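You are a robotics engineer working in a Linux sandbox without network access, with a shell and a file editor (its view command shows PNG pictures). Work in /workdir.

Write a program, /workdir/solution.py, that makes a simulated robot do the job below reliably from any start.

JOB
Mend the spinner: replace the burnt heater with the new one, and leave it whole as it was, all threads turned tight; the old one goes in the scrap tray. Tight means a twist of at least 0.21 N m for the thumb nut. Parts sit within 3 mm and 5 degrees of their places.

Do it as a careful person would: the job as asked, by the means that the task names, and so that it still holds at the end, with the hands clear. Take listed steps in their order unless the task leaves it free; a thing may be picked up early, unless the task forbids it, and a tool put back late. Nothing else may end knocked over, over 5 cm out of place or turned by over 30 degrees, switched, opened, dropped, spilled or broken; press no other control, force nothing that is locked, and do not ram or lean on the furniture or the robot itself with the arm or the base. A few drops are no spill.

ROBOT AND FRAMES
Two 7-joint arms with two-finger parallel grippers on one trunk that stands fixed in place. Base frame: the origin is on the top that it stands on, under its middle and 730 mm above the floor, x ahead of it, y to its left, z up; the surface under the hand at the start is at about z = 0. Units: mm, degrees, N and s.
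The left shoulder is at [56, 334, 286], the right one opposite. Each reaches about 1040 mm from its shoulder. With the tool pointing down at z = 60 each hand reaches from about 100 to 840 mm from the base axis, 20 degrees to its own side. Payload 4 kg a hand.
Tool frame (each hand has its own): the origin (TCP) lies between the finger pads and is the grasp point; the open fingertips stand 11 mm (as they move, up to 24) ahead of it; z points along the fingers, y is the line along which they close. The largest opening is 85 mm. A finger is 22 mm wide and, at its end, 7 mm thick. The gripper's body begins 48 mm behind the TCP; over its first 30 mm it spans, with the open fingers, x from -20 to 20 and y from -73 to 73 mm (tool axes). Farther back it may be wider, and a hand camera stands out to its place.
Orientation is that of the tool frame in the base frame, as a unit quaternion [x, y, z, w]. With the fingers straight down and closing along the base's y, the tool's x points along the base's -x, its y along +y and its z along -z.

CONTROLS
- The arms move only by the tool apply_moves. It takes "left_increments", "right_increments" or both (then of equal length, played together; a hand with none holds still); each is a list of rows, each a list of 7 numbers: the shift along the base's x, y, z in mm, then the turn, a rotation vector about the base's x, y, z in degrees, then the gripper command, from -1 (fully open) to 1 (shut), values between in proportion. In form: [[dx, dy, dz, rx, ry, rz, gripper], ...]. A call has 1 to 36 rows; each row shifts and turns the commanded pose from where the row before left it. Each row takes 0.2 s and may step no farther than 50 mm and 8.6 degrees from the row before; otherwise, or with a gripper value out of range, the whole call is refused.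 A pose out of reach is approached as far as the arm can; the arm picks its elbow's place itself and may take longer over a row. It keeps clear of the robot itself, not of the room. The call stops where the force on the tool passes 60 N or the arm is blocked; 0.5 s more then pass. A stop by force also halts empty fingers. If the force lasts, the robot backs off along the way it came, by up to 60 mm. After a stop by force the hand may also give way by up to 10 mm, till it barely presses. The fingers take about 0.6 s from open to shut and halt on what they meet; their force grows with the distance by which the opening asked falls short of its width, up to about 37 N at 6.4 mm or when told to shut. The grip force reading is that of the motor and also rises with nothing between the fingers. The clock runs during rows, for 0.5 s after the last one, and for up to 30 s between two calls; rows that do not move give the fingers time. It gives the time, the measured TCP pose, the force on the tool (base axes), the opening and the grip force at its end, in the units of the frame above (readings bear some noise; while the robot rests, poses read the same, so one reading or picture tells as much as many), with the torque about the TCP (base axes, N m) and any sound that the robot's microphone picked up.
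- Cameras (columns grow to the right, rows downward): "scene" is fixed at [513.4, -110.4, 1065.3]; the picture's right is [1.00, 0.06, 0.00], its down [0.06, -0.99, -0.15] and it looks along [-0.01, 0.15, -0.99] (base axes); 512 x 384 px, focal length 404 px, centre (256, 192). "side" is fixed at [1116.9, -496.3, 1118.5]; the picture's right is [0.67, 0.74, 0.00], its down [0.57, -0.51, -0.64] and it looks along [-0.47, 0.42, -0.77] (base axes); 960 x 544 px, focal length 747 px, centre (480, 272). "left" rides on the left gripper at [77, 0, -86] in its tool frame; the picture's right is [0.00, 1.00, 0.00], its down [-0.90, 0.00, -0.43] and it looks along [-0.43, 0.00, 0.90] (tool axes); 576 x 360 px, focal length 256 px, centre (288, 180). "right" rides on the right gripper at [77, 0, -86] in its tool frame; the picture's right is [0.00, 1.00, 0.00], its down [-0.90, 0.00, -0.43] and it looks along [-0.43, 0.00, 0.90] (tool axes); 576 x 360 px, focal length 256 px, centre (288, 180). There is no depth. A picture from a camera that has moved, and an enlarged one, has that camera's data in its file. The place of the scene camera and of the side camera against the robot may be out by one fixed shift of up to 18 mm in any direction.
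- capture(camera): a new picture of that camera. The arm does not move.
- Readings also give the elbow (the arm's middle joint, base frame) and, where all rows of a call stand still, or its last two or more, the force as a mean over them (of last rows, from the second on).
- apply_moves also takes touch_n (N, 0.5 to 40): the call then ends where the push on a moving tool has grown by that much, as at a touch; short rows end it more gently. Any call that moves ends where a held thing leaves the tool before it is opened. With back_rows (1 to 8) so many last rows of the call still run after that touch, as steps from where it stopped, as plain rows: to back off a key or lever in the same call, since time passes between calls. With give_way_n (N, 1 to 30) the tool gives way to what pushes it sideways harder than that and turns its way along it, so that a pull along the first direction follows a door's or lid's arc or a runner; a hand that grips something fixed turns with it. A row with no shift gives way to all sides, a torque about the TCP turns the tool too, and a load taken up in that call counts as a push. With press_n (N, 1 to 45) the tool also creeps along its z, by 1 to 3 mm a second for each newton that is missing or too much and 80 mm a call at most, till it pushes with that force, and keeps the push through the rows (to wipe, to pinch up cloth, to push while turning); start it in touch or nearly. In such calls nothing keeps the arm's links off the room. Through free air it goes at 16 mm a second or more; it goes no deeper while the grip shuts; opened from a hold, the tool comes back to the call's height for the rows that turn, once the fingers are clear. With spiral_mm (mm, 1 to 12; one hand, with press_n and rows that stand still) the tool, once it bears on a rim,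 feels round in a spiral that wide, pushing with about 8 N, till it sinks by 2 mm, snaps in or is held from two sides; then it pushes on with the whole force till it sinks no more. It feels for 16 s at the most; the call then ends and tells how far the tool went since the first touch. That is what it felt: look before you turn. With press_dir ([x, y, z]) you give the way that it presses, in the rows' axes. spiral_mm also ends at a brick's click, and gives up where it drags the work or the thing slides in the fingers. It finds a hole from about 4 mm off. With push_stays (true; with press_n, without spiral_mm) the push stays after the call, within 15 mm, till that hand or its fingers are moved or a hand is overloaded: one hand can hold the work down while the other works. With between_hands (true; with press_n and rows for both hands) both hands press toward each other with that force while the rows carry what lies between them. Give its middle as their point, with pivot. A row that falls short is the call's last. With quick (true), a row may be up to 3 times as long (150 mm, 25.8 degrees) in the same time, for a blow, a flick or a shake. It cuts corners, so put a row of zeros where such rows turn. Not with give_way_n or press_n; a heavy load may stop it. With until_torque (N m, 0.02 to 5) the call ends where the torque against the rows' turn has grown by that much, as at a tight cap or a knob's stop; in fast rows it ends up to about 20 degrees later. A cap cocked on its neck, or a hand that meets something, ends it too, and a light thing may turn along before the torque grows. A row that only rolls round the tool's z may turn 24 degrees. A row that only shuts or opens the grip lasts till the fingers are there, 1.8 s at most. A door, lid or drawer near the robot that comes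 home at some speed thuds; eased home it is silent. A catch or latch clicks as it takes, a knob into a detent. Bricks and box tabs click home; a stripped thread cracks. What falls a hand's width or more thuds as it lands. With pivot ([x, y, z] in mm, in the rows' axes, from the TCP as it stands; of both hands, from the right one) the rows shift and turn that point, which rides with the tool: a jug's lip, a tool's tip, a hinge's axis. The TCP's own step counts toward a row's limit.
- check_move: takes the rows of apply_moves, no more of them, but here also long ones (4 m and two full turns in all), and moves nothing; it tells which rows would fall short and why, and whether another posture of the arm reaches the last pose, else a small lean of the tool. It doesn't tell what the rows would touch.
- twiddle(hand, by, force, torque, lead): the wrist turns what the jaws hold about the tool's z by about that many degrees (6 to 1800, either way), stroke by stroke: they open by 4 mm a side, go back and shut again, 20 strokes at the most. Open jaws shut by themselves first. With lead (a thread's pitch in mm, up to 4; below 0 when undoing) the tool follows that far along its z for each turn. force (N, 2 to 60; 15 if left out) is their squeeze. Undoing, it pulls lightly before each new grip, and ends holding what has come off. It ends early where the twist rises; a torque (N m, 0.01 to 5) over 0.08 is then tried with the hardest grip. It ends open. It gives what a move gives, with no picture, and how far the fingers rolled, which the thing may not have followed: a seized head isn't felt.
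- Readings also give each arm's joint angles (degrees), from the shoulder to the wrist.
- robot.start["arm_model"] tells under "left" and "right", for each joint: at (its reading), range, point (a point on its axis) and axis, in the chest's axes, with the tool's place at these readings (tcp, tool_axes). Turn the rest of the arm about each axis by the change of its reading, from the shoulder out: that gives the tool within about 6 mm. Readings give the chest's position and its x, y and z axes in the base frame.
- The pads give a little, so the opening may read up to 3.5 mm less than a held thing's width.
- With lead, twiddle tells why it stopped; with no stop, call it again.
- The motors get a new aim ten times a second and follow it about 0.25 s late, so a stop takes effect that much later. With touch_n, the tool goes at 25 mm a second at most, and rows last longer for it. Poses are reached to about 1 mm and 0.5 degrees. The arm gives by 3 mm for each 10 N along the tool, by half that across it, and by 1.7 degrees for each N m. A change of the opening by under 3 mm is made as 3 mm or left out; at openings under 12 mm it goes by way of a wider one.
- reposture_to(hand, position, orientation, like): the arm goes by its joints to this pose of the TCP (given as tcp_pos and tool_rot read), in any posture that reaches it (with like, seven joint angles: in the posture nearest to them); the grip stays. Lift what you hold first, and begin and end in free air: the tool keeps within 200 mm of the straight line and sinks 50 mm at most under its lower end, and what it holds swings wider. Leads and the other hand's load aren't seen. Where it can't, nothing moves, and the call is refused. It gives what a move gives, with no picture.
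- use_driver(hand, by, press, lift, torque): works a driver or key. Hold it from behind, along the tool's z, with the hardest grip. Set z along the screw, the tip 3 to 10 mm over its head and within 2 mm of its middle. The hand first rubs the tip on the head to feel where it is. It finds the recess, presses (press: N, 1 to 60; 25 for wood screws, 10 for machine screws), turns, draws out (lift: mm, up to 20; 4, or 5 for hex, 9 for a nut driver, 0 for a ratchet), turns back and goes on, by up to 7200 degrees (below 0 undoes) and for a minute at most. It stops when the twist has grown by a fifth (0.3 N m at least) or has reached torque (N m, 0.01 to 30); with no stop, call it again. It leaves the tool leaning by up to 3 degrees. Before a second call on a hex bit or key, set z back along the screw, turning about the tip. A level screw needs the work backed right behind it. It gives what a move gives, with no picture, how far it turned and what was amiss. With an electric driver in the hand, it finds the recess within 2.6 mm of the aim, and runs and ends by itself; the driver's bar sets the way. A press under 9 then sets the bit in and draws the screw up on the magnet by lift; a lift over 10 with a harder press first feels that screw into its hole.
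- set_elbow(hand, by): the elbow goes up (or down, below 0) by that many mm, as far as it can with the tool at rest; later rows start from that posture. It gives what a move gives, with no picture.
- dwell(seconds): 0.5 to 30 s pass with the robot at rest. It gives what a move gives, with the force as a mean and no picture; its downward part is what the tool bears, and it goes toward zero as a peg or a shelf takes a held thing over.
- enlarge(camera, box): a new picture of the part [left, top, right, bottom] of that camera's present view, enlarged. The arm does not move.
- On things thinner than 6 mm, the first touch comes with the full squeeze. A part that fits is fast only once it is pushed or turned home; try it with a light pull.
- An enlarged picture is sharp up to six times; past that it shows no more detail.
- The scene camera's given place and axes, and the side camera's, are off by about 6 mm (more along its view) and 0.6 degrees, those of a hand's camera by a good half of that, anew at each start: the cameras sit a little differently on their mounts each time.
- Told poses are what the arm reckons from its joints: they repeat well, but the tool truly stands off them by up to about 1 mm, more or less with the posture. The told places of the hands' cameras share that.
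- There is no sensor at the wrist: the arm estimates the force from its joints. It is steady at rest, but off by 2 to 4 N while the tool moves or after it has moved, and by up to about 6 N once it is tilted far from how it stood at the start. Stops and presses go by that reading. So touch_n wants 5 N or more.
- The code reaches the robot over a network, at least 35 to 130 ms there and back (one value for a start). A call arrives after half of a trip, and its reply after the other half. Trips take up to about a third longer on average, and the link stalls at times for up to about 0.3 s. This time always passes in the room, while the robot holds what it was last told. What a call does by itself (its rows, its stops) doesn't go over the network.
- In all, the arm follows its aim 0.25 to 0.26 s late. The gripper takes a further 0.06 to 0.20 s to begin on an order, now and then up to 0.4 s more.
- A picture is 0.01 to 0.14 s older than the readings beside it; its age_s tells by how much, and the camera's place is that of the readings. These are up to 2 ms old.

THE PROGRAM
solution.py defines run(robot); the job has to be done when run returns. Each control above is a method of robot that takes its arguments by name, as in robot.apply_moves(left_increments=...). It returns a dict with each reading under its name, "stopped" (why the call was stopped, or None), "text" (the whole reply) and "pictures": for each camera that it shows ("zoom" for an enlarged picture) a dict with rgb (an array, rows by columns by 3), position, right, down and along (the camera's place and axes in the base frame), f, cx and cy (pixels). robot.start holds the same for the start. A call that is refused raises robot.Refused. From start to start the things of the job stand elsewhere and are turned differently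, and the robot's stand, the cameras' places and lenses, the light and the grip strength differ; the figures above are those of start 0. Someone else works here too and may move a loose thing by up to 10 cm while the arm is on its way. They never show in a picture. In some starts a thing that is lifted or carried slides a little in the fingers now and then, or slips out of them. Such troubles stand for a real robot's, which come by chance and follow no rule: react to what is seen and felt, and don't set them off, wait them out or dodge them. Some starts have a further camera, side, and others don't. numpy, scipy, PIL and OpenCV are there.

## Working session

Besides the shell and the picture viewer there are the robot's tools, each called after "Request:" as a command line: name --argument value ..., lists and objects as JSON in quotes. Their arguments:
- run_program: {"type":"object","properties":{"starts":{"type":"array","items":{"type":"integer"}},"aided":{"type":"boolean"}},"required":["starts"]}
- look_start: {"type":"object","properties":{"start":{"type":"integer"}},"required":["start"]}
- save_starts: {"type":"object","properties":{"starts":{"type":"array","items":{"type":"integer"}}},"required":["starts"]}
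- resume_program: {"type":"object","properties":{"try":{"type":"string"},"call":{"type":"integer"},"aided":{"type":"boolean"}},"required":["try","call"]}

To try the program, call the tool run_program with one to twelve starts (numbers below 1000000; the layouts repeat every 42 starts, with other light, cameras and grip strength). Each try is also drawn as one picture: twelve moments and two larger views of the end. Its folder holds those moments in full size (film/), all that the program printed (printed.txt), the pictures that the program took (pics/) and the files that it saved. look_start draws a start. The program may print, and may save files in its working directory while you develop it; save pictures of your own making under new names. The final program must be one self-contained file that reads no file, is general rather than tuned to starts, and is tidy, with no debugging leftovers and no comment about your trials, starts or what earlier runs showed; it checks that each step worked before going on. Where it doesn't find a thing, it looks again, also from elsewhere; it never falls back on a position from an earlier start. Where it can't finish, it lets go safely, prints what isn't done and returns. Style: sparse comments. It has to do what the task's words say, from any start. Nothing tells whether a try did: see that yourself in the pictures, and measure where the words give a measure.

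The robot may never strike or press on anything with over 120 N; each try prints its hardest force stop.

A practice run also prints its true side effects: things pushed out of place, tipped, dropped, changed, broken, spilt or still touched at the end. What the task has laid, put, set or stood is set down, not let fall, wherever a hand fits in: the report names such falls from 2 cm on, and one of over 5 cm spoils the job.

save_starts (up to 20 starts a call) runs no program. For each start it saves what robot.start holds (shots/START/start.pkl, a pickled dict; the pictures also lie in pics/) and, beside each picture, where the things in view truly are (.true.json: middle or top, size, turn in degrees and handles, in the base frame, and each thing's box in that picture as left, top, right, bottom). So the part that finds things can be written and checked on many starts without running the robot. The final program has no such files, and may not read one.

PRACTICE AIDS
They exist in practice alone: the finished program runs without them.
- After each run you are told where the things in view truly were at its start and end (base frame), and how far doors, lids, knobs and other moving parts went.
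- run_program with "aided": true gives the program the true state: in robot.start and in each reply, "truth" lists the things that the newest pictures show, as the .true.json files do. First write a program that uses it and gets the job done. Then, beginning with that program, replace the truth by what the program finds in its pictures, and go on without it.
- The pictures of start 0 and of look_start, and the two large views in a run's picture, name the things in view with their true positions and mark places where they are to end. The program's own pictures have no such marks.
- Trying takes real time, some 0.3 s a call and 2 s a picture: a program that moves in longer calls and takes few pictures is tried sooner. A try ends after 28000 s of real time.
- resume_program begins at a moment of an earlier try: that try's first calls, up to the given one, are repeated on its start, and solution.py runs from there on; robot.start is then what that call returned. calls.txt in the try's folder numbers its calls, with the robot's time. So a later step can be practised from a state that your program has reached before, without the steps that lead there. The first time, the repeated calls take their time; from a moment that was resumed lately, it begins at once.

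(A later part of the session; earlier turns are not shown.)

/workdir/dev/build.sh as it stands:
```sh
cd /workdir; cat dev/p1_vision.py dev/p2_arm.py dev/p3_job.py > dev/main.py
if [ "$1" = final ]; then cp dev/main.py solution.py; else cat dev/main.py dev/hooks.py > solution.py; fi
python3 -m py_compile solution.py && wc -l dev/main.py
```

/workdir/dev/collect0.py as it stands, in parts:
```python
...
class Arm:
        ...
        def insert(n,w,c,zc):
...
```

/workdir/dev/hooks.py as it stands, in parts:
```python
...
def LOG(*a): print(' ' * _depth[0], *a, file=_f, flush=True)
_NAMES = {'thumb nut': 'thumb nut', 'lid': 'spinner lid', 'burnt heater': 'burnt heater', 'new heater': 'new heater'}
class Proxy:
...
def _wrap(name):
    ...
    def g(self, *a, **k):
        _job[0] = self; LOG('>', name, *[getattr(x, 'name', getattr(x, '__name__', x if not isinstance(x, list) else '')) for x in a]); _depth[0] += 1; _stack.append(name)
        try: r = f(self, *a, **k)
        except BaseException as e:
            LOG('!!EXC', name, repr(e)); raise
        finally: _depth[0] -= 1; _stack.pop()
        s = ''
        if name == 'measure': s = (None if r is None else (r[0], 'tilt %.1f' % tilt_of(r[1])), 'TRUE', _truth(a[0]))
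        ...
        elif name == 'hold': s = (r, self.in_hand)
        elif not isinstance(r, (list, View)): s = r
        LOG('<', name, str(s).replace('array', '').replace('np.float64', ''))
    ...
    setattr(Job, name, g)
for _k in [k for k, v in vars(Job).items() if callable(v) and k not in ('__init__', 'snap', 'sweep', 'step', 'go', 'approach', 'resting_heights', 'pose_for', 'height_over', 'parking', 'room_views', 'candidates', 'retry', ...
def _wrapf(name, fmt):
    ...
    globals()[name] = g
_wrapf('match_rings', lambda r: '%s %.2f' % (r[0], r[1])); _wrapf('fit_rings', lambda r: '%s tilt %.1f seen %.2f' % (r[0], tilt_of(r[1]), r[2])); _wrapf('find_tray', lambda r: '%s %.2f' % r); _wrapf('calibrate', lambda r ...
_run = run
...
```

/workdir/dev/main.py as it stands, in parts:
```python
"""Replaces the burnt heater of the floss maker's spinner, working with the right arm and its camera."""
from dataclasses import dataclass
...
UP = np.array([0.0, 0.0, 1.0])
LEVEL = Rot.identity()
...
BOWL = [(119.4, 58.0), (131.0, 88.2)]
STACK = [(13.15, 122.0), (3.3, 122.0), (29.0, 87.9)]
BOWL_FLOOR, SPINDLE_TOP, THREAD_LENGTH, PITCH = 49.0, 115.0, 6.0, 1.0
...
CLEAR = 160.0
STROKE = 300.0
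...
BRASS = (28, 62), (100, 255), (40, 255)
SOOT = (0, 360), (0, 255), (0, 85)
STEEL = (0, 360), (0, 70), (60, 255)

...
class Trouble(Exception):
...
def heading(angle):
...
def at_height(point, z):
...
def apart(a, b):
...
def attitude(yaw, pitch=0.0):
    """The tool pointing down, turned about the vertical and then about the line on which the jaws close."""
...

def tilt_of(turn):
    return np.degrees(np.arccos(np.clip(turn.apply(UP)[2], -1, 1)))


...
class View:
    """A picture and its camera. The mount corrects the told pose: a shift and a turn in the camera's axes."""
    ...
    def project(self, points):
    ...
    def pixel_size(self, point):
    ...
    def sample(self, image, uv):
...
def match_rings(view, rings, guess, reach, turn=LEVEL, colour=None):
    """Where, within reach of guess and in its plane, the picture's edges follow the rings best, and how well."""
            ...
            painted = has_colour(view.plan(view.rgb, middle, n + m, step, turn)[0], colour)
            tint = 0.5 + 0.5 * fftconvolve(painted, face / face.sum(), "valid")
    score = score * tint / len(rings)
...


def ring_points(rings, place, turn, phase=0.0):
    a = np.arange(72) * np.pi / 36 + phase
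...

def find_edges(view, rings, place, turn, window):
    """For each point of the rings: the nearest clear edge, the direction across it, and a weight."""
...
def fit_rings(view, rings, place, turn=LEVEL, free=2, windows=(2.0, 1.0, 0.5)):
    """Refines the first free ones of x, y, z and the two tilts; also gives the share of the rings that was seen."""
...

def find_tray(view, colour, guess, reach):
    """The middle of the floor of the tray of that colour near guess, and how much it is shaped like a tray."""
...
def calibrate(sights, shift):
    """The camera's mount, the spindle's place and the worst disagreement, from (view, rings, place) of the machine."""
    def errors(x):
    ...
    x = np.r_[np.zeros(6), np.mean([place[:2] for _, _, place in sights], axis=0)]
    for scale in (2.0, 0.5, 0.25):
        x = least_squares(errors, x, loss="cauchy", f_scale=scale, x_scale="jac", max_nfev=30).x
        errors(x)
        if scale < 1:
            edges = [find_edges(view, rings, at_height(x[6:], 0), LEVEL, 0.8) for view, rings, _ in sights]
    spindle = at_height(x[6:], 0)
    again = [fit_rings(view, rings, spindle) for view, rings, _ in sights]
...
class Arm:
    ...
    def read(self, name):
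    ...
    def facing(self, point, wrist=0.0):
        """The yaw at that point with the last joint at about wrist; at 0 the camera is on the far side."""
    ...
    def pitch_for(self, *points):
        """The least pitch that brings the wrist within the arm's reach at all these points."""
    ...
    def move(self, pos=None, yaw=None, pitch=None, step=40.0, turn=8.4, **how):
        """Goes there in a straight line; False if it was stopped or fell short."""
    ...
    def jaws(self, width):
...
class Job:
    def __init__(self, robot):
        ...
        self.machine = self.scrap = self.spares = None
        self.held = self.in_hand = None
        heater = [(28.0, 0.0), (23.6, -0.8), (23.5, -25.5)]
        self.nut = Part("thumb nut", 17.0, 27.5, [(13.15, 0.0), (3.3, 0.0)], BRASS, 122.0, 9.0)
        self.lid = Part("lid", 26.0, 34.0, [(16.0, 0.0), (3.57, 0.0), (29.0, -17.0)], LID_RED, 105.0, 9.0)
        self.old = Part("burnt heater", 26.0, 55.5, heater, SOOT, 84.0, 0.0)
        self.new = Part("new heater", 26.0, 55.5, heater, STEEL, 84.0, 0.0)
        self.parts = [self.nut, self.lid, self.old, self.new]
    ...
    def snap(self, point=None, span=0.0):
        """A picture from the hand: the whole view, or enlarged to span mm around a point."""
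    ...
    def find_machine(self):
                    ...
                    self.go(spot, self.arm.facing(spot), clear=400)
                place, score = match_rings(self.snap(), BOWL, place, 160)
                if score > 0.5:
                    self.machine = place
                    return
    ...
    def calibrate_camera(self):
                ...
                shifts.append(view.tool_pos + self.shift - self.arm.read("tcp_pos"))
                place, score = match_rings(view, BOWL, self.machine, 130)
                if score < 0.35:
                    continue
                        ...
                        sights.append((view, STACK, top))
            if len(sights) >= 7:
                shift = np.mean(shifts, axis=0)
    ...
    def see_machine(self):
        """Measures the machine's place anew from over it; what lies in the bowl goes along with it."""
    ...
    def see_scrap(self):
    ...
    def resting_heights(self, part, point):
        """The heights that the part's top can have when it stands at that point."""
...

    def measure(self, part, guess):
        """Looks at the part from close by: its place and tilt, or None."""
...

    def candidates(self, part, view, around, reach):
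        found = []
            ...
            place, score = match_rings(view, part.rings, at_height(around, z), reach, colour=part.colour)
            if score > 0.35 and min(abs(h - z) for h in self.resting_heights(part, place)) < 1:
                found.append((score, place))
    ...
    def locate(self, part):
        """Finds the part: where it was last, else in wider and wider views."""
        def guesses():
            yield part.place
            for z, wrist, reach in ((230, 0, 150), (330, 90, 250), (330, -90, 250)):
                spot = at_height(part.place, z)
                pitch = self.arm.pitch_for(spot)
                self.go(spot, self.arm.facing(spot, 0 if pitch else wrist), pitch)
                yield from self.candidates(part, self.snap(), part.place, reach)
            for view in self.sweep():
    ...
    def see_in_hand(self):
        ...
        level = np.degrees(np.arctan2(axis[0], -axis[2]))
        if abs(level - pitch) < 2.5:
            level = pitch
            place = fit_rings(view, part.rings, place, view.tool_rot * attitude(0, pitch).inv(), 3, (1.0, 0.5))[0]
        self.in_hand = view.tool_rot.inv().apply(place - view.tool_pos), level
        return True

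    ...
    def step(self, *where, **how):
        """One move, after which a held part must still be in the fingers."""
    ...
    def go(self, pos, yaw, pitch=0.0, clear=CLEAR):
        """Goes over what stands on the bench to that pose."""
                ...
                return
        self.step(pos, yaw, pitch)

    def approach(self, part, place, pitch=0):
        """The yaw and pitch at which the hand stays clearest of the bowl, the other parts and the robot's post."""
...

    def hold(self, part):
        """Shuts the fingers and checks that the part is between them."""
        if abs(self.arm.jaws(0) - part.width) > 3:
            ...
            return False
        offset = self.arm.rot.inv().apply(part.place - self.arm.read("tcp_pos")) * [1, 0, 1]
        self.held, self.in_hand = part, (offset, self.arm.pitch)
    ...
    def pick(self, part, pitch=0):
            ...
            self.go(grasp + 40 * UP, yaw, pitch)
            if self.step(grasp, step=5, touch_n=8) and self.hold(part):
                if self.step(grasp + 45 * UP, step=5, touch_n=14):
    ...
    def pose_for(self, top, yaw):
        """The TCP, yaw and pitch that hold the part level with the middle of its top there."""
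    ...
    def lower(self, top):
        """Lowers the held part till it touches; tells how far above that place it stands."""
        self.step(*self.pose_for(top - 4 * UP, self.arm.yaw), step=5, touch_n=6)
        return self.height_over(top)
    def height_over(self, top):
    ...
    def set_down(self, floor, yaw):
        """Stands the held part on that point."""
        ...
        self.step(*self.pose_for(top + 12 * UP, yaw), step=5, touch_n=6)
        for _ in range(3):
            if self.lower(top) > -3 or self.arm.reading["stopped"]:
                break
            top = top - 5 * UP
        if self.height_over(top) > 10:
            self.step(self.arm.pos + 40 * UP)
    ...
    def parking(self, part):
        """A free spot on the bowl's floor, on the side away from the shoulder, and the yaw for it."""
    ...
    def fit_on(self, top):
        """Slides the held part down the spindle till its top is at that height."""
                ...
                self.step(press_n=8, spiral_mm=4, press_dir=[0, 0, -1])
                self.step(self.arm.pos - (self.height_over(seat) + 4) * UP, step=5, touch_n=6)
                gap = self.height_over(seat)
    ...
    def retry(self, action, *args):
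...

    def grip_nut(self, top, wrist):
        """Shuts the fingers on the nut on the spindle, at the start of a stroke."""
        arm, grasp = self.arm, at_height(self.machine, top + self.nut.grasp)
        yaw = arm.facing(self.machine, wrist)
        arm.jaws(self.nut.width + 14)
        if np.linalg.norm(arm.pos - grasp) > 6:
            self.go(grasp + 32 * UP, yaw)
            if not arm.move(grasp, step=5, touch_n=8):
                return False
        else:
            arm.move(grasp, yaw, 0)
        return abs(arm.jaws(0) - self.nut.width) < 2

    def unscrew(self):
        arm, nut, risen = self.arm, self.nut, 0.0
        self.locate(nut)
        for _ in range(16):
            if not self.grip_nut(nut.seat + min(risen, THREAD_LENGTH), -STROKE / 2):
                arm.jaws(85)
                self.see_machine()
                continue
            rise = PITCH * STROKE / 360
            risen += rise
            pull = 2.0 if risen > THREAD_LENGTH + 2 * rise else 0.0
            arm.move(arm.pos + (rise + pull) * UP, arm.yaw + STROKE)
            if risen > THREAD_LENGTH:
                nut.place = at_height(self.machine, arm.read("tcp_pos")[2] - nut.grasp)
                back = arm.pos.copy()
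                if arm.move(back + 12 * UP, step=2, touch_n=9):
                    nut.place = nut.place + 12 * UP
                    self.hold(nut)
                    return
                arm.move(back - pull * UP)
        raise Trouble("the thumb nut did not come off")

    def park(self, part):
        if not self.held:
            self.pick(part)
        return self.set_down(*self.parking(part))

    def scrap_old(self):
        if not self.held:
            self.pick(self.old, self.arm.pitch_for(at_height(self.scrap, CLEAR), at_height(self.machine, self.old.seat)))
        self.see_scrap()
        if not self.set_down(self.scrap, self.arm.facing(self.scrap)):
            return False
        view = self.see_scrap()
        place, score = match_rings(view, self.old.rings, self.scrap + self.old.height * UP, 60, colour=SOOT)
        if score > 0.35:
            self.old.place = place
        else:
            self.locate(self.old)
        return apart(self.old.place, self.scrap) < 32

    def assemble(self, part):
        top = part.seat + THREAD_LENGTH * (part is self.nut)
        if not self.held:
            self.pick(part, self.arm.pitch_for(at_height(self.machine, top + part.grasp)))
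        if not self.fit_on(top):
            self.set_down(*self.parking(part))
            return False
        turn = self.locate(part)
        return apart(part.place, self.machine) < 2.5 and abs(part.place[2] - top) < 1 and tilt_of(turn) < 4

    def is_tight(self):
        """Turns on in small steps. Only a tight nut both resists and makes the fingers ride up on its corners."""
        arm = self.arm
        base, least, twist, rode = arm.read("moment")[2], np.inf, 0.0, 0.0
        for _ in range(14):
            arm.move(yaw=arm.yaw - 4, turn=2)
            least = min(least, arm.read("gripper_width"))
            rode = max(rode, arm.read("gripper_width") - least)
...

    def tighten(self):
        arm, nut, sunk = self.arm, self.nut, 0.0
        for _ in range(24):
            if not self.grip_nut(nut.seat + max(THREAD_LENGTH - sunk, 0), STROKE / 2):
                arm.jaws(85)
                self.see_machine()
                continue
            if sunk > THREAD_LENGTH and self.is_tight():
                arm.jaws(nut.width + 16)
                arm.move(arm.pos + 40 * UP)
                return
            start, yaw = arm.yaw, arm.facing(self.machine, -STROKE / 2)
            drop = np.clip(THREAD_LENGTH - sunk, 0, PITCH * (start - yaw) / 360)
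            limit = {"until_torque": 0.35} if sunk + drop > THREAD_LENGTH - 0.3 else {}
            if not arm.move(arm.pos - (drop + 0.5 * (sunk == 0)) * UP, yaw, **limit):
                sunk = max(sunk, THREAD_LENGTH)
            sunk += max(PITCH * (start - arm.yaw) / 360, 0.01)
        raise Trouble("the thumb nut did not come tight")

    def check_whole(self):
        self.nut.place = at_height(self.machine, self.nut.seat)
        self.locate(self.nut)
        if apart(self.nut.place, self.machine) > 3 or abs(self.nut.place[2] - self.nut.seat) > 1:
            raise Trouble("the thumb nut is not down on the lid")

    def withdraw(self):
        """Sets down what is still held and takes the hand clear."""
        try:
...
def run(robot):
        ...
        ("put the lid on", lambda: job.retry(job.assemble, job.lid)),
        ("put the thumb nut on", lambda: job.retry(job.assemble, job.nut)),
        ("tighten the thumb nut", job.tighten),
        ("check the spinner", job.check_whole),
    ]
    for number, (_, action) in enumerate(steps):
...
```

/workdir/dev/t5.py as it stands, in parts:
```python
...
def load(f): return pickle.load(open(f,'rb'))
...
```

View /workdir/dev/m.png

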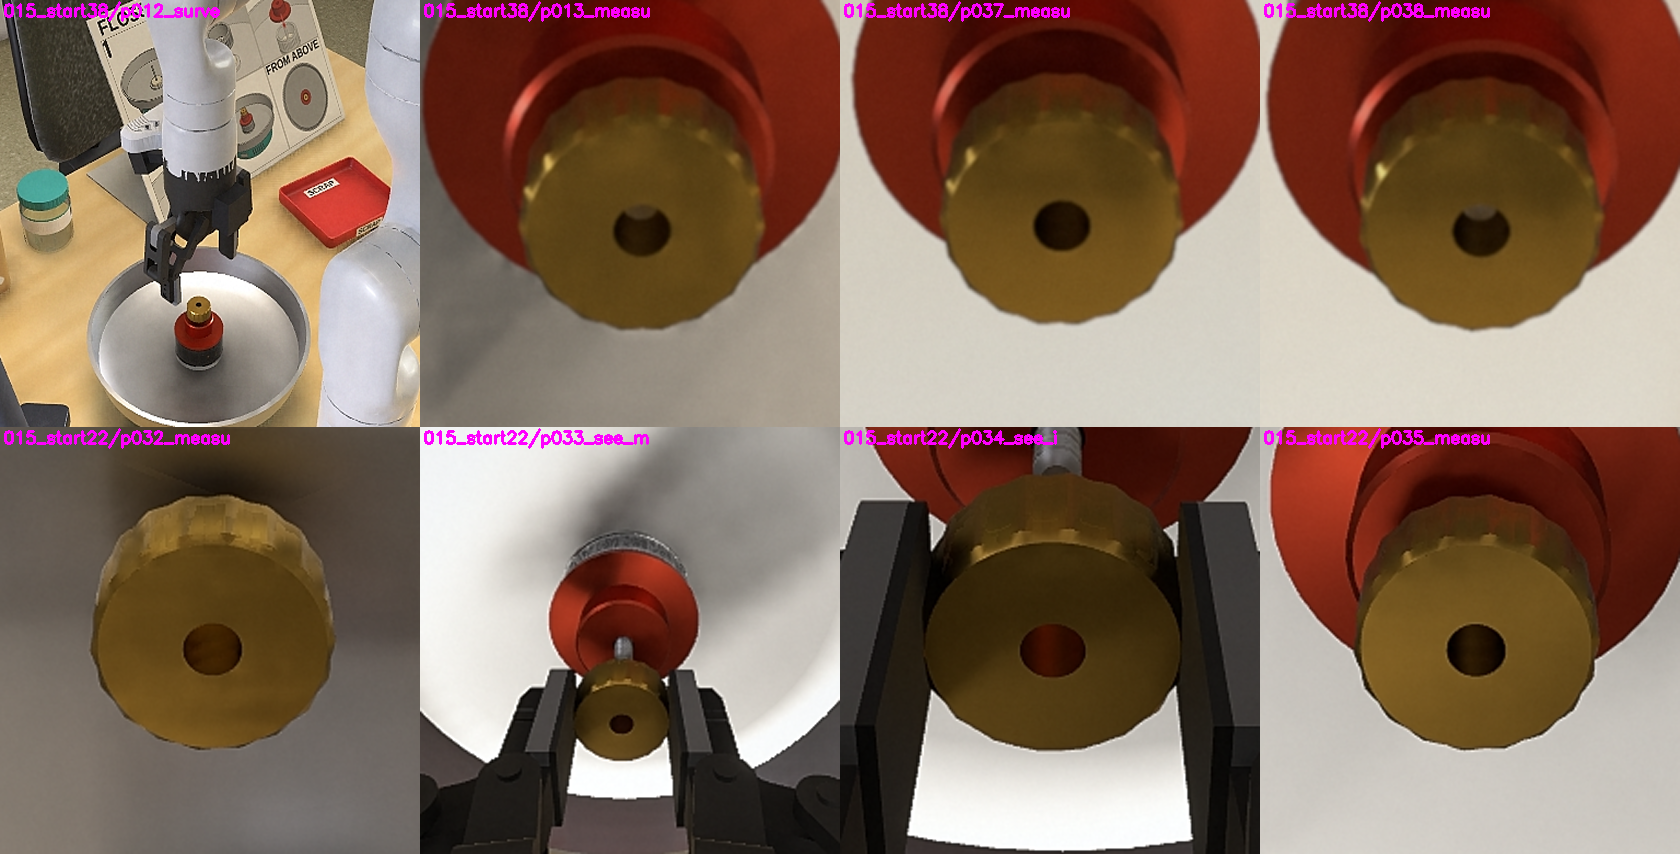

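```bash
cd /workdir; cat > dev/t6.py <<'E'
import sys,pickle,glob
sys.path.insert(0,'dev')
from main import *
np.set_printoptions(precision=1,suppress=True,linewidth=200)
data=[]
for f in sorted(glob.glob('runs/01[45]_start*/p*_see_in_hand.pkl')+glob.glob('runs/01[45]_start*/p*_measure.pkl')):
    d=pickle.load(open(f,'rb'))
    t=[x for x in d['truth'] if x['name']=='thumb nut']
    if not t: continue
    c=np.array(t[0]['centre'])+[0,0,8.3]
    v=View(d['pic'],d['mount'],d['shift'])
    if np.linalg.norm(v.project(c[None])[0]-np.array(v.rgb.shape[1::-1])/2)>40 or v.pixel_size(c)>0.2: continue
    data.append((f,v,c,d['held']))
print(len(data))
for rings in ([(13.15,0),(3.3,0)],[(13.15,0),(3.3,0),(13.6,-16.4)],[(13.15,0),(3.3,0),(13.75,-16.4)],[(13.3,-0.2),(3.3,0),(13.75,-16.4)],[(13.3,-0.2),(3.3,0)],[(13.4,-0.3),(3.3,0)]):
    E=[];S=[]
    for f,v,c,h in data:
        p,s=match_rings(v,rings,c+[1,-1,0],14)
        p5,turn,seen=fit_rings(v,rings,p,free=5,windows=(2.5,1.5,.8,.5))
        p3,_,_=fit_rings(v,rings,p5,free=3,windows=(1,.5))
        E.append([p5[2]-c[2],tilt_of(turn),p3[2]-c[2],s,seen,h is not None])
    E=np.array(E)
    for h in (0,1):
        e=E[E[:,5]==h]; print(rings,h,len(e),'mean',np.round(e.mean(0),2)[:5].tolist(),'sd',np.round(e.std(0),2)[:3].tolist(),'min',np.round(e.min(0),2)[:5].tolist(),'max',np.round(e.max(0),1)[:3].tolist())
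E
python3 dev/t6.py
```

```text
27
[(13.15, 0), (3.3, 0)] 0 1 mean [1.0, 1.62, -0.45, 0.81, 0.96] sd [0.0, 0.0, 0.0] min [1.0, 1.62, -0.45, 0.81, 0.96] max [1.0, 1.6, -0.5]
[(13.15, 0), (3.3, 0)] 1 26 mean [-0.17, 0.5, -0.31, 0.77, 0.99] sd [0.3, 0.4, 0.41] min [-0.58, 0.08, -1.04, 0.6, 0.97] max [0.4, 2.1, 0.9]
[(13.15, 0), (3.3, 0), (13.6, -16.4)] 0 1 mean [-3.33, 3.76, -0.63, 0.64, 0.75] sd [0.0, 0.0, 0.0] min [-3.33, 3.76, -0.63, 0.64, 0.75] max [-3.3, 3.8, -0.6]
[(13.15, 0), (3.3, 0), (13.6, -16.4)] 1 26 mean [-2.27, 3.02, -0.41, 0.51, 0.69] sd [0.84, 1.81, 0.44] min [-3.7, 0.95, -1.19, 0.41, 0.58] max [-0.8, 6.8, 0.9]
[(13.15, 0), (3.3, 0), (13.75, -16.4)] 0 1 mean [-3.69, 4.14, -0.58, 0.63, 0.74] sd [0.0, 0.0, 0.0] min [-3.69, 4.14, -0.58, 0.63, 0.74] max [-3.7, 4.1, -0.6]
[(13.15, 0), (3.3, 0), (13.75, -16.4)] 1 26 mean [-2.61, 3.53, -0.36, 0.5, 0.67] sd [0.85, 1.75, 0.42] min [-4.26, 1.08, -1.11, 0.41, 0.57] max [-1.2, 7.0, 0.9]
[(13.3, -0.2), (3.3, 0), (13.75, -16.4)] 0 1 mean [-4.51, 3.81, -1.88, 0.62, 0.74] sd [0.0, 0.0, 0.0] min [-4.51, 3.81, -1.88, 0.62, 0.74] max [-4.5, 3.8, -1.9]
[(13.3, -0.2), (3.3, 0), (13.75, -16.4)] 1 26 mean [-3.23, 3.19, -1.34, 0.49, 0.7] sd [0.68, 1.69, 0.43] min [-4.41, 1.17, -2.2, 0.39, 0.6] max [-1.9, 6.9, -0.0]
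[(13.3, -0.2), (3.3, 0)] 0 1 mean [0.02, 1.7, -1.65, 0.8, 0.95] sd [0.0, 0.0, 0.0] min [0.02, 1.7, -1.65, 0.8, 0.95] max [0.0, 1.7, -1.7]
[(13.3, -0.2), (3.3, 0)] 1 26 mean [-1.2, 0.42, -1.22, 0.74, 0.99] sd [0.31, 0.43, 0.4] min [-1.62, 0.01, -1.96, 0.58, 0.97] max [-0.6, 2.3, -0.1]
[(13.4, -0.3), (3.3, 0)] 0 1 mean [-1.26, 1.22, -2.4, 0.81, 0.95] sd [0.0, 0.0, 0.0] min [-1.26, 1.22, -2.4, 0.81, 0.95] max [-1.3, 1.2, -2.4]
[(13.4, -0.3), (3.3, 0)] 1 26 mean [-1.9, 0.42, -1.86, 0.73, 0.99] sd [0.31, 0.45, 0.39] min [-2.35, 0.06, -2.59, 0.56, 0.97] max [-1.2, 2.4, -0.8]
```

```bash
cd /workdir; cat > dev/t7.py <<'E'
import sys,pickle,glob
sys.path.insert(0,'dev')
import main
from main import *
np.set_printoptions(precision=1,suppress=True,linewidth=200)
def load(name,h):
    data=[]
    for f in sorted(glob.glob('runs/01[45]_start*/p*_see_in_hand.pkl')+glob.glob('runs/01[45]_start*/p*_measure.pkl')):
        d=pickle.load(open(f,'rb'))
        t=[x for x in d['truth'] if x['name']==name]
        if not t: continue
        c=np.array(t[0]['centre'])+[0,0,h]
        v=View(d['pic'],d['mount'],d['shift'])
        if np.linalg.norm(v.project(c[None])[0]-np.array(v.rgb.shape[1::-1])/2)>70 or np.linalg.norm(c-v.place)>175: continue
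        if name!='spinner lid' and any(x['name']=='spinner lid' and np.linalg.norm(np.array(x['centre'])-c)<15 for x in d['truth']): continue
        if name=='spinner lid' and any(x['name']=='thumb nut' and np.linalg.norm(np.array(x['centre'])-c)<45 for x in d['truth']): continue
        data.append((f,v,c,d['held']))
    return data
old=main.find_edges
def masked(view,rings,place,turn,window):
    p,a,w=old(view,rings,place,turn,window)
    P=ring_points(rings,place,turn); ax=turn.apply(UP)
    rad=P-place; rad-=np.outer(rad@ax,ax); rad/=np.linalg.norm(rad,axis=1,keepdims=True)
    to=view.place-P; to/=np.linalg.norm(to,axis=1,keepdims=True)
    face=(rad*to).sum(1)
    side=np.repeat([0 if h>-20 else (1 if r>26 else -1) for r,h in rings],72)
    return p,a,w*((side==0)|(side*face>0.15))
H=[(28.0,0.0),(23.6,-0.8),(23.5,-25.5)]
for name,h,opts in (('spinner lid',13,[([(16.0,0.0),(3.57,0.0),(29.0,-17.0)],0)]),('new heater',13,[(H,0),(H,1),(H+[(28,-25.5)],1),(H[:2],0)]),('burnt heater',13,[(H,0),(H,1),(H+[(28,-25.5)],1),(H[:2],0)])):
  data=load(name,h)
  for rings,m in opts:
    main.find_edges=masked if m else old
    E=[]
    for f,v,c,hd in data:
        p,s=match_rings(v,rings[:3],c+[1,-1,0],14)
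        p5,turn,seen=fit_rings(v,rings,p,free=5,windows=(2.5,1.5,.8,.5))
        p3,_,_=fit_rings(v,rings,p5,free=3,windows=(1,.5))
        E.append([p5[2]-c[2],tilt_of(turn),p3[2]-c[2],s,seen,hd is not None])
    E=np.array(E); print(name,len(rings),m)
    for hd in (0,1):
        e=E[E[:,5]==hd]; print('  ',hd,len(e),'mean',np.round(e.mean(0),2)[:5].tolist(),'sd',np.round(e.std(0),2)[:3].tolist(),'min',np.round(e.min(0),2)[:5].tolist(),'max',np.round(e.max(0),1)[:3].tolist())
E
python3 dev/t7.py
```

```text
spinner lid 3 0
   0 33 mean [0.15, 0.56, -0.1, 0.73, 0.82] sd [0.49, 0.52, 0.43] min [-0.83, 0.07, -0.94, 0.61, 0.62] max [1.7, 2.2, 1.4]
   1 25 mean [0.22, 0.4, 0.22, 0.72, 0.83] sd [0.3, 0.19, 0.3] min [-0.47, 0.04, -0.47, 0.68, 0.79] max [0.8, 0.8, 0.8]
new heater 3 0
   0 26 mean [-0.48, 1.63, 0.49, 0.66, 0.75] sd [0.66, 1.12, 0.58] min [-2.03, 0.25, -0.44, 0.46, 0.56] max [0.6, 4.8, 1.9]
   1 11 mean [-0.27, 1.49, 0.2, 0.6, 0.72] sd [0.37, 0.69, 0.23] min [-0.9, 0.6, -0.14, 0.55, 0.61] max [0.4, 2.5, 0.6]
new heater 3 1
   0 26 mean [-0.42, 1.59, 0.47, 0.66, 0.68] sd [0.64, 1.11, 0.58] min [-2.12, 0.32, -0.45, 0.46, 0.48] max [0.7, 4.3, 1.9]
   1 11 mean [-0.39, 1.3, 0.11, 0.6, 0.68] sd [0.38, 0.6, 0.22] min [-0.88, 0.66, -0.26, 0.55, 0.62] max [0.3, 2.3, 0.5]
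new heater 4 1
   0 26 mean [0.13, 1.22, 0.29, 0.66, 0.57] sd [0.63, 0.73, 0.45] min [-0.67, 0.27, -0.34, 0.46, 0.41] max [1.9, 3.2, 1.5]
   1 11 mean [-0.28, 1.35, 0.16, 0.6, 0.56] sd [0.34, 0.8, 0.23] min [-0.95, 0.44, -0.23, 0.55, 0.49] max [0.2, 2.5, 0.6]
new heater 2 0
   0 26 mean [-0.0, 0.93, 0.36, 0.81, 0.85] sd [0.29, 0.67, 0.57] min [-0.44, 0.08, -0.53, 0.62, 0.69] max [0.7, 2.3, 1.7]
   1 11 mean [-0.14, 1.56, 0.11, 0.69, 0.76] sd [0.93, 0.93, 0.51] min [-0.97, 0.46, -0.45, 0.6, 0.62] max [2.6, 2.9, 1.5]
burnt heater 3 0
   0 11 mean [-0.79, 1.92, -0.2, 0.6, 0.62] sd [0.28, 0.87, 0.22] min [-1.35, 0.68, -0.57, 0.56, 0.53] max [-0.3, 3.1, 0.2]
   1 11 mean [-0.25, 1.56, 0.04, 0.71, 0.71] sd [0.41, 0.74, 0.39] min [-1.01, 0.45, -0.7, 0.56, 0.56] max [0.7, 2.5, 0.7]
burnt heater 3 1
   0 11 mean [-0.71, 2.06, -0.2, 0.6, 0.57] sd [0.33, 0.91, 0.23] min [-1.33, 0.46, -0.6, 0.56, 0.5] max [-0.2, 3.0, 0.2]
   1 11 mean [-0.3, 1.61, 0.03, 0.71, 0.65] sd [0.39, 0.68, 0.4] min [-1.01, 0.61, -0.71, 0.56, 0.55] max [0.5, 2.5, 0.7]
burnt heater 4 1
   0 11 mean [-0.16, 1.88, 0.57, 0.6, 0.46] sd [0.47, 1.02, 0.54] min [-0.85, 0.14, -0.2, 0.56, 0.38] max [0.9, 3.3, 1.3]
   1 11 mean [-0.25, 1.58, 0.07, 0.71, 0.52] sd [0.38, 0.69, 0.38] min [-0.94, 0.61, -0.6, 0.56, 0.44] max [0.5, 2.5, 0.7]
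burnt heater 2 0
   0 11 mean [-0.24, 0.45, -0.22, 0.72, 0.79] sd [0.17, 0.72, 0.23] min [-0.47, 0.03, -0.6, 0.65, 0.6] max [0.1, 2.0, 0.1]
   1 11 mean [-0.2, 1.52, 0.03, 0.76, 0.72] sd [0.42, 0.54, 0.48] min [-0.88, 0.57, -0.79, 0.6, 0.59] max [0.4, 2.1, 0.8]
```

```bash
cd /workdir; cat > dev/t8.py <<'E'
exec(open('dev/t7.py').read().split('old=main')[0])
H=[(28.0,0.0),(23.6,-0.8),(23.5,-25.5)]
for name in ('new heater','burnt heater'):
    out=[]
    for f,v,c,hd in load(name,13):
        p,s=match_rings(v,H,c,14); p,turn,seen=fit_rings(v,H,p,free=3)
        pts=np.stack([v.project(ring_points([(r,0)],p,turn)) for r in (25.2,26,26.8)])
        px,_=v.sample(v.rgb,pts); V=px.max(-1)
        pts=np.stack([v.project(ring_points([(23.5,h)],p,turn)) for h in (-5,-9,-13,-17)])
        P=ring_points([(23.5,0)],p,turn); far=((P-p)@(p-v.place)*1>0)&(((P-p)[:,:2]@(p-v.place)[:2])/23.5/np.linalg.norm((p-v.place)[:2])>0.6)
        W=v.sample(v.rgb,pts)[0].max(-1)[:,far]
        out.append((int(np.median(V)),int(np.median(W)),int(np.percentile(v.rgb.max(-1),90)),'h' if hd else 's' if c[2]>60 else 't'))
    print(name,sorted(out))
E
python3 dev/t8.py
```

```text
new heater [(50, 66, 191, 'h'), (53, 61, 216, 'h'), (58, 66, 216, 'h'), (61, 91, 212, 'h'), (63, 95, 250, 'h'), (70, 78, 193, 'h'), (72, 88, 199, 'h'), (73, 89, 252, 'h'), (73, 95, 226, 'h'), (84, 88, 234, 'h'), (90, 106, 231, 'h'), (91, 79, 246, 's'), (93, 75, 213, 's'), (99, 81, 235, 's'), (108, 74, 235, 's'), (111, 105, 240, 's'), (115, 106, 203, 's'), (126, 65, 137, 't'), (131, 81, 203, 's'), (133, 118, 223, 's'), (134, 109, 209, 's'), (137, 126, 250, 's'), (139, 75, 179, 't'), (147, 85, 179, 't'), (148, 104, 239, 's'), (153, 73, 168, 't'), (153, 93, 174, 't'), (167, 86, 198, 't'), (174, 79, 173, 't'), (179, 79, 170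, 't'), (193, 83, 173, 't'), (194, 117, 186, 't'), (196, 68, 144, 't'), (196, 73, 204, 't'), (205, 75, 149, 't'), (231, 83, 205, 't'), (238, 81, 210, 't')]
burnt heater [(13, 12, 170, 'h'), (18, 13, 225, 's'), (18, 14, 224, 's'), (20, 13, 197, 's'), (21, 15, 250, 's'), (21, 17, 194, 'h'), (21, 30, 209, 'h'), (22, 30, 210, 'h'), (25, 18, 254, 's'), (25, 23, 194, 'h'), (25, 26, 169, 'h'), (25, 47, 214, 'h'), (26, 26, 216, 'h'), (27, 21, 229, 's'), (27, 30, 194, 'h'), (28, 21, 214, 's'), (28, 23, 255, 's'), (29, 23, 228, 'h'), (30, 23, 220, 's'), (31, 17, 213, 's'), (35, 23, 215, 's'), (35, 33, 242, 'h')]
```

```bash
cd /workdir; cp -r dev dev_bak1 2>/dev/null; python3 - <<'E'
import re
def sub(path, old, new):
    s=open(path).read(); assert s.count(old)==1,(path,old,s.count(old)); open(path,'w').write(s.replace(old,new))
def between(path, a, b, new):
    s=open(path).read(); i=s.index(a); j=s.index(b,i); open(path,'w').write(s[:i]+new+s[j:])
P='dev/p1_vision.py'
sub(P,'''SOOT = (0, 360), (0, 255), (0, 85)
STEEL = (0, 360), (0, 70), (60, 255)''','''SOOT = (0, 360), (0, 255), (0, 60)
STEEL = (0, 360), (0, 110), (60, 255)''')
sub(P,'tint = 0.5 + 0.5 * fft','tint = 0.3 + 0.7 * fft')
sub(P,'''def ring_points(''','''def match_pose(view, rings, guess, reach, heights, turns=(LEVEL,), colour=None):
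    """The best match over several heights above guess and several tilts: its place, score and tilt."""
    return max(((*match_rings(view, rings, guess + h * UP, reach, turn, colour), turn)
                for h in heights for turn in turns), key=lambda found: found[1])


def ring_points(''')
sub(P,'''def find_tray(''','''def triangulate(sights):
    """The point nearest to the lines from the cameras through the places that they saw."""
    across = [np.eye(3) - np.outer(d, d) / (d @ d) for d in (place - view.place for view, place, _ in sights)]
    return np.linalg.solve(sum(across), sum(a @ place for a, (_, place, _) in zip(across, sights)))


def find_tray(''')
sub(P,'''def tilt_of(turn):''','''TILTS = [Rot.from_rotvec(tilt * heading(a), degrees=True) for tilt in (12, 24, 36) for a in range(0, 360, 30)]


def tilt_of(turn):''')
sub(P,'''    for scale in (2.0, 0.5, 0.25):
        x = least_squares(errors, x, loss="cauchy", f_scale=scale, x_scale="jac", max_nfev=30).x
        errors(x)
        if scale < 1:
            edges = [find_edges(view, rings, at_height(x[6:], 0), LEVEL, 0.8) for view, rings, _ in sights]
''','''    for scale, window in ((4.0, None), (1.0, 2.0), (0.5, 0.8), (0.25, None)):
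        x = least_squares(errors, x, loss="cauchy", f_scale=scale, x_scale="jac", max_nfev=30).x
        errors(x)
        if window:
            edges = [find_edges(view, rings, at_height(x[6:], 0), LEVEL, window) for view, rings, _ in sights]
''')
J='dev/p3_job.py'
between(J,'                place, score = match_rings(view, BOWL, self.machine, 130)\n                if score < 0.35:','            if len(sights) >= 7:','''                place, score, _ = match_pose(view, BOWL, self.machine, 130, range(-20, 21, 4))
                if score < 0.35:
                    continue
                if apart(place, self.machine) > 30:
                    self.machine, sights = at_height(place, 0), []
                place, _, _ = fit_rings(view, BOWL, place, free=3, windows=(3, 1.5, 1))
                sights.append((view, BOWL, place))
                if not aside and z < 200:
                    view = self.snap(place + 105 * UP, 90)
                    top, _, _ = match_pose(view, STACK, place, 12, (-3, 0, 3))
                    top, _, seen = fit_rings(view, STACK, top, free=3)
                    if seen > 0.5:
                        sights.append((view, STACK, top))
''')
sub(J,'''                place, score = match_rings(self.snap(), BOWL, place, 160)
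                if score > 0.5:
                    self.machine = place''','''                place, score, _ = match_pose(self.snap(), BOWL, place, 160, (-12, 0, 12))
                if score > 0.5:
                    self.machine = at_height(place, 0)''')
between(J,'    def measure(self','    def candidates(','''    def sight(self, part, guess, turn, aside):
        """One close look at the part, from over it or from that far aside: the view, the place and the tilt."""
        yaw, pitch = self.approach(part, guess)
        spot, side = guess - attitude(yaw, pitch).apply(52 * UP), heading(yaw + 90)
        if aside:
            inward = 1 if side @ (self.machine - guess) > 0 else -1
            spot = at_height(spot + aside * inward * side, max(spot[2] + 20, CLEAR))
        self.go(spot, yaw, pitch)
        view = self.snap(guess - 5 * UP, 2 * part.radius + 56)
        best, merit = None, 0.16
        for heights, turns in (([0], [turn]), (range(-12, 37, 6), [LEVEL]), (range(-8, 33, 8), TILTS)):
            place, score, lean = match_pose(view, part.rings, guess, 24, heights, turns, part.colour)
            place, lean, seen = fit_rings(view, part.rings, place, lean, 5, (2.5, 1.5, 0.8, 0.5))
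            if score * seen > merit and seen > 0.4:
                best, merit = (view, place, lean), score * seen
            if merit > 0.28:
                break
        return best

    def measure(self, part, guess):
        """The part's place and tilt from two close looks, or None."""
        sights, turn = [], LEVEL
        for aside in (100, 0, -100):
            sight = self.sight(part, guess, turn, aside) if len(sights) < 2 and (sights or aside >= 0) else None
            if sight:
                sights.append(sight)
                _, guess, turn = sight
        if len(sights) < 2:
            return None
        place = triangulate(sights)
        heights = self.resting_heights(part, place)
        if max(np.linalg.norm(place - seen) for _, seen, _ in sights) > 12 or place[2] < min(heights) - 5:
            return None
        z = min(heights, key=lambda h: abs(h - place[2]))
        if abs(z - place[2]) < 2.2 and min(tilt_of(turn) for _, _, turn in sights) < 5:
            view = min((view for view, _, _ in sights), key=lambda view: np.linalg.norm(view.place - place))
            return fit_rings(view, part.rings, at_height(place, z), windows=(1.5, 0.8, 0.5))[:2]
        return place, turn

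''')
sub(J,'if score > 0.35 and min(abs(h - z)','if score > 0.25 and min(abs(h - z)')
sub(J,'''            yield part.place
            for z, wrist''','''            yield part.place
            before = part.place
            self.see_machine()
            if apart(before, part.place) > 5:
                yield part.place
            for z, wrist''')
sub(J,'''        if abs(level - pitch) < 2.5:
            level = pitch
            place = fit_rings(view, part.rings, place, view.tool_rot * attitude(0, pitch).inv(), 3, (1.0, 0.5))[0]
        self.in_hand = view.tool_rot.inv().apply(place - view.tool_pos), level
''','''        self.in_hand = view.tool_rot.inv().apply(place - view.tool_pos), pitch if abs(level - pitch) < 3 else level
''')
sub(J,'''                return
        self.step(pos, yaw, pitch)
''','''                return
        guard = {"step": 10, "touch_n": 12} if pos[2] < min(arm.pos[2] - 15, CLEAR) else {}
        self.step(pos, yaw, pitch, **guard)
''')
sub(J,'self.pose_for(top - 4 * UP, self.arm.yaw)','self.pose_for(top - 8 * UP, self.arm.yaw)')
sub(J,'''        for _ in range(3):
            if self.lower(top) > -3 or self.arm.reading["stopped"]:
                break
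            top = top - 5 * UP
        if self.height_over(top) > 10:''','''        if self.lower(top) < -6:
            self.lower(top - 8 * UP)
        if self.height_over(top) > 10:''')
sub(J,'(self.height_over(seat) + 4) * UP','(self.height_over(seat) + 8) * UP')
between(J,'    def unscrew(self','    def park(','''    def unscrew(self):
        arm, nut, risen = self.arm, self.nut, 0.0
        self.see_machine()
        for _ in range(16):
            if not self.grip_nut(nut.seat + min(risen, THREAD_LENGTH), -STROKE / 2):
                continue
            rise = PITCH * STROKE / 360
            risen += rise
            pull = 2.0 if risen > THREAD_LENGTH + 2 * rise else 0.0
            arm.move(arm.pos + (rise + pull) * UP, arm.yaw + STROKE)
            if risen > THREAD_LENGTH:
                back, nut.place = arm.pos, at_height(self.machine, nut.seat + THREAD_LENGTH)
                lifted = arm.move(back + 12 * UP, step=2, touch_n=9)
                if lifted or arm.read("gripper_width") < nut.width - 4:
                    self.threaded = False
                    self.hold(nut, nut.place + 12 * UP)
                    return
                arm.move(back - pull * UP, touch_n=12)
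        raise Trouble("the thumb nut did not come off")

''')
sub(J,'''    def hold(self, part):
        """Shuts the fingers and checks that the part is between them."""''','''    def hold(self, part, place):
        """Shuts the fingers and checks that the part, whose top is at that place, is between them."""''')
sub(J,'apply(part.place - self.arm.read("tcp_pos")) * [1, 0, 1]','apply(place - self.arm.read("tcp_pos")) * [1, 0, 1]')
sub(J,'and self.hold(part):','and self.hold(part, part.place):')
between(J,'    def grip_nut(','    def unscrew(','''    def grip_nut(self, top, wrist):
        """Shuts the fingers on the nut on the spindle, at the start of a stroke; if it is not there, looks again."""
        arm, grasp = self.arm, at_height(self.machine, top + self.nut.grasp)
        yaw = arm.facing(self.machine, wrist)
        arm.jaws(self.nut.width + 14)
        if np.linalg.norm(arm.pos - grasp) > 6:
            self.go(grasp + 32 * UP, yaw)
            there = arm.move(grasp, step=5, touch_n=8)
        else:
            there = arm.move(grasp, yaw, 0)
        if there and abs(arm.jaws(0) - self.nut.width) < 2:
            return True
        arm.jaws(85)
        arm.move(at_height(arm.pos, CLEAR))
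        self.see_machine()
        return False

''')
between(J,'    def park(','    def is_tight(','''    def park(self, part):
        if not self.held:
            self.pick(part)
        self.see_machine()
        return self.set_down(*self.parking(part))

    def is_scrapped(self):
        view = self.see_scrap()
        place, score = match_rings(view, self.old.rings, self.scrap + self.old.height * UP, 60, colour=SOOT)
        if score > 0.35:
            self.old.place = place
        else:
            self.locate(self.old)
        return apart(self.old.place, self.scrap) < 32

    def scrap_old(self):
        if not self.held:
            self.pick(self.old, self.arm.pitch_for(at_height(self.scrap, CLEAR), at_height(self.machine, self.old.seat)))
        self.see_scrap()
        return self.set_down(self.scrap, self.arm.facing(self.scrap)) and self.is_scrapped()

    def is_seated(self, part, top):
        part.place = at_height(self.machine, top)
        turn = self.locate(part)
        return apart(part.place, self.machine) < 2.5 and abs(part.place[2] - top) < 1 and tilt_of(turn) < 4

    def assemble(self, part):
        top = part.seat + THREAD_LENGTH * (part is self.nut)
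        if not self.held:
            self.pick(part, self.arm.pitch_for(at_height(self.machine, top + part.grasp)))
        if self.fit_on(top):
            return self.is_seated(part, top)
        self.set_down(*self.parking(part))
        return False

''')
between(J,'    def tighten(','    def withdraw(','''    def tighten(self):
        arm, nut, sunk = self.arm, self.nut, 0.0
        for _ in range(20):
            if not self.grip_nut(nut.seat + max(THREAD_LENGTH - sunk, 0), STROKE / 2):
                continue
            if sunk > THREAD_LENGTH and self.is_tight():
                return True
            start, yaw = arm.yaw, arm.facing(self.machine, -STROKE / 2)
            drop = np.clip(THREAD_LENGTH - sunk, 0, PITCH * (start - yaw) / 360)
            limit = {"until_torque": 0.35} if sunk + drop > THREAD_LENGTH - 0.3 else {}
            if not arm.move(arm.pos - (drop + 0.5 * (sunk == 0)) * UP, yaw, **limit):
                sunk = max(sunk, THREAD_LENGTH)
            sunk += max(PITCH * (start - arm.yaw) / 360, 0.01)
        return False

    def fasten(self):
        if self.threaded:
            self.unscrew()
        if not self.assemble(self.nut):
            return False
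        self.threaded = True
        tight = self.tighten()
        self.arm.jaws(self.nut.width + 16)
        self.arm.move(self.arm.pos + 40 * UP)
        return tight and self.is_seated(self.nut, self.nut.seat)

''')
sub(J,'''        self.held = self.in_hand = None
''','''        self.held = self.in_hand = None
        self.threaded = True
''')
sub(J,'''        ("put the thumb nut on", lambda: job.retry(job.assemble, job.nut)),
        ("tighten the thumb nut", job.tighten),
        ("check the spinner", job.check_whole),
''','''        ("screw the thumb nut tight", lambda: job.retry(job.fasten)),
        ("check the scrap tray", lambda: job.is_scrapped() or job.retry(job.scrap_old)),
''')
H='dev/hooks.py'
sub(H,"_wrapf('match_rings', lambda r: '%s %.2f' % (r[0], r[1])); ","""_mr = match_rings
def match_pose(view, rings, guess, reach, heights, turns=(LEVEL,), colour=None):
    r = max(((*_mr(view, rings, guess + h * UP, reach, turn, colour), turn) for h in heights for turn in turns), key=lambda found: found[1])
    LOG('. match_pose', len(heights) * len(turns), '%s %.2f tilt %.0f' % (r[0], r[1], tilt_of(r[2]))); return r
_wrapf('triangulate', str); _wrapf('match_rings', lambda r: '%s %.2f' % (r[0], r[1])); """)
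sub(H,"'retry', 'grip_nut')","'retry', 'grip_nut', 'sight')")
sub(H,"        elif not isinstance(r, (list, View)): s = r","        elif not isinstance(r, (list, View, Rot)): s = r")
E
sh dev/build.sh
cat > dev/t9.py <<'E'
import sys,pickle,glob,time
sys.path.insert(0,'dev')
from main import *
np.set_printoptions(precision=2,suppress=True,linewidth=200)
for d in sorted(glob.glob('runs/015_start*')):
    fs=sorted(glob.glob(d+'/p0*calibrate*.pkl'))[:9]; sights=[]; t0=time.time(); out=[]
    for f in fs:
        D=pickle.load(open(f,'rb')); view=View(D['pic'])
        if view.f<300:
            place,score,_=match_pose(view,BOWL,D['machine'],130,range(-20,21,4))
            if score<.35: continue
            place,_,seen=fit_rings(view,BOWL,place,free=3,windows=(3,1.5,1)); sights.append((view,BOWL,place))
        else:
            top,score,_=match_pose(view,STACK,place,12,(-3,0,3)); top,_,seen=fit_rings(view,STACK,top,free=3)
            if seen>.5: sights.append((view,STACK,top))
        out.append(round(seen,2))
    print(d[-7:],len(sights),min(out),*calibrate(sights,np.zeros(3)),'%.1fs'%(time.time()-t0))
E
python3 dev/t9.py
```

```text
879 dev/main.py
start11 9 0.26 [ 3.67 -3.14 -1.89  0.12  0.25  0.31] [ 271.91 -192.42    0.  ] inf 3.6s
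start13 9 0.28 [ 0.2   0.74 -4.59 -0.12  0.11  0.11] [441.51 -58.38   0.  ] 0.20244962338778638 3.6s
start18 9 0.35 [ -0.04   1.18 -17.63  -0.12   0.05   1.14] [ 301.18 -126.31    0.  ] inf 4.8s
start20 9 0.25 [-0.58 -2.09 -0.85 -0.04 -0.32  0.08] [426.97 -79.75   0.  ] 0.25370489128291057 3.7s
start22 9 0.25 [  2.27   0.73 -10.35  -0.23  -0.07   0.64] [ 253.57 -128.37    0.  ] 0.7526438192820069 4.1s
start27 9 0.31 [-0.43 -0.97 -4.86  0.43 -0.33  0.36] [ 268.18 -186.37    0.  ] inf 4.2s
start31 9 0.28 [ 1.03 -2.14  1.57 -0.07 -0.07 -0.25] [440.52 -13.89   0.  ] 0.4315177378262231 4.1s
start37 9 0.26 [ 5.23 -1.09  2.29 -0.48 -0.26 -0.17] [474.74  15.73   0.  ] inf 4.4s
start38 9 0.25 [ -2.54   2.33 -11.14  -0.54   0.11  -1.08] [ 197.46 -155.75    0.  ] inf 4.5s
_start4 9 0.31 [-0.91 -0.26 -3.69 -0.8  -0.24 -0.11] [ 267.16 -136.41    0.  ] 0.4142358192486249 3.2s
_start5 9 0.26 [ 1.   -2.07 -4.38  0.06 -0.06  0.45] [ 264.31 -205.38    0.  ] 0.20615794433462944 4.0s
_start8 9 0.3 [ 2.24 -5.95  0.05  0.26  0.06  0.06] [437.9    7.97   0.  ] 0.9638132342838887 3.3s
```

```bash
cd /workdir; cat > dev/t10.py <<'E'
import sys,pickle,glob,time
sys.path.insert(0,'dev')
from main import *
np.set_printoptions(precision=2,suppress=True,linewidth=200)
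for f in ['runs/015_start18/p005_calibrate_camera.pkl','runs/015_start37/p005_calibrate_camera.pkl','runs/015_start37/p002_calibrate_camera.pkl','runs/015_start13/p009_calibrate_camera.pkl']:
    D=pickle.load(open(f,'rb')); view=View(D['pic']); o=[]
    for h in range(-20,21,4):
        p,s=match_rings(view,BOWL,D['machine']+h*UP,30); p,_,seen=fit_rings(view,BOWL,p,free=3,windows=(3,1.5,1))
        o.append('%d:%.2f>%.1f/%.2f'%(h,s,p[2],seen))
    print(' '.join(o))
D=pickle.load(open('runs/015_start13/p022_see_machine.pkl','rb')); v=View(D['pic'],D['mount'],D['shift'])
im=cv2.resize(v.rgb,None,fx=3,fy=3,interpolation=cv2.INTER_CUBIC)
for u in v.project(ring_points(BOWL,D['machine'],LEVEL)): cv2.circle(im,tuple(int(x) for x in (u+.5)*3),2,(0,255,0),-1)
cv2.imwrite('dev/m.png',im[:,250:1500,::-1])
E
python3 dev/t10.py
```

```text
-20:0.66>-17.4/0.18 -16:0.73>-14.0/0.28 -12:0.73>-9.7/0.78 -8:0.68>-9.7/0.78 -4:0.49>-9.7/0.77 0:0.41>1.8/0.15 4:0.40>3.6/0.06 8:0.40>6.2/0.10 12:0.41>12.1/0.15 16:0.40>15.3/0.15 20:0.39>19.4/0.10
-20:0.39>-20.0/0.15 -16:0.41>-16.0/0.16 -12:0.46>-12.5/0.13 -8:0.49>-7.5/0.17 -4:0.49>-4.9/0.13 0:0.62>1.6/0.37 4:0.68>3.9/0.26 8:0.64>7.6/0.74 12:0.49>7.7/0.74 16:0.37>7.6/0.74 20:0.35>17.5/0.09
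-20:0.91>-18.3/0.44 -16:0.91>-14.9/0.44 -12:0.94>-8.3/0.67 -8:0.96>-8.2/0.67 -4:0.97>-0.6/0.53 0:0.96>-0.4/0.56 4:0.95>7.8/0.99 8:0.93>7.8/0.99 12:0.87>7.8/0.99 16:0.76>7.8/0.99 20:0.66>14.4/0.26
-20:0.54>-16.9/0.16 -16:0.60>-15.4/0.12 -12:0.66>-10.4/0.36 -8:0.68>-7.1/0.30 -4:0.65>-4.0/0.74 0:0.53>-4.1/0.74 4:0.40>0.4/0.15 8:0.38>7.0/0.12 12:0.35>11.5/0.13 16:0.33>17.2/0.13 20:0.33>19.8/0.14
```

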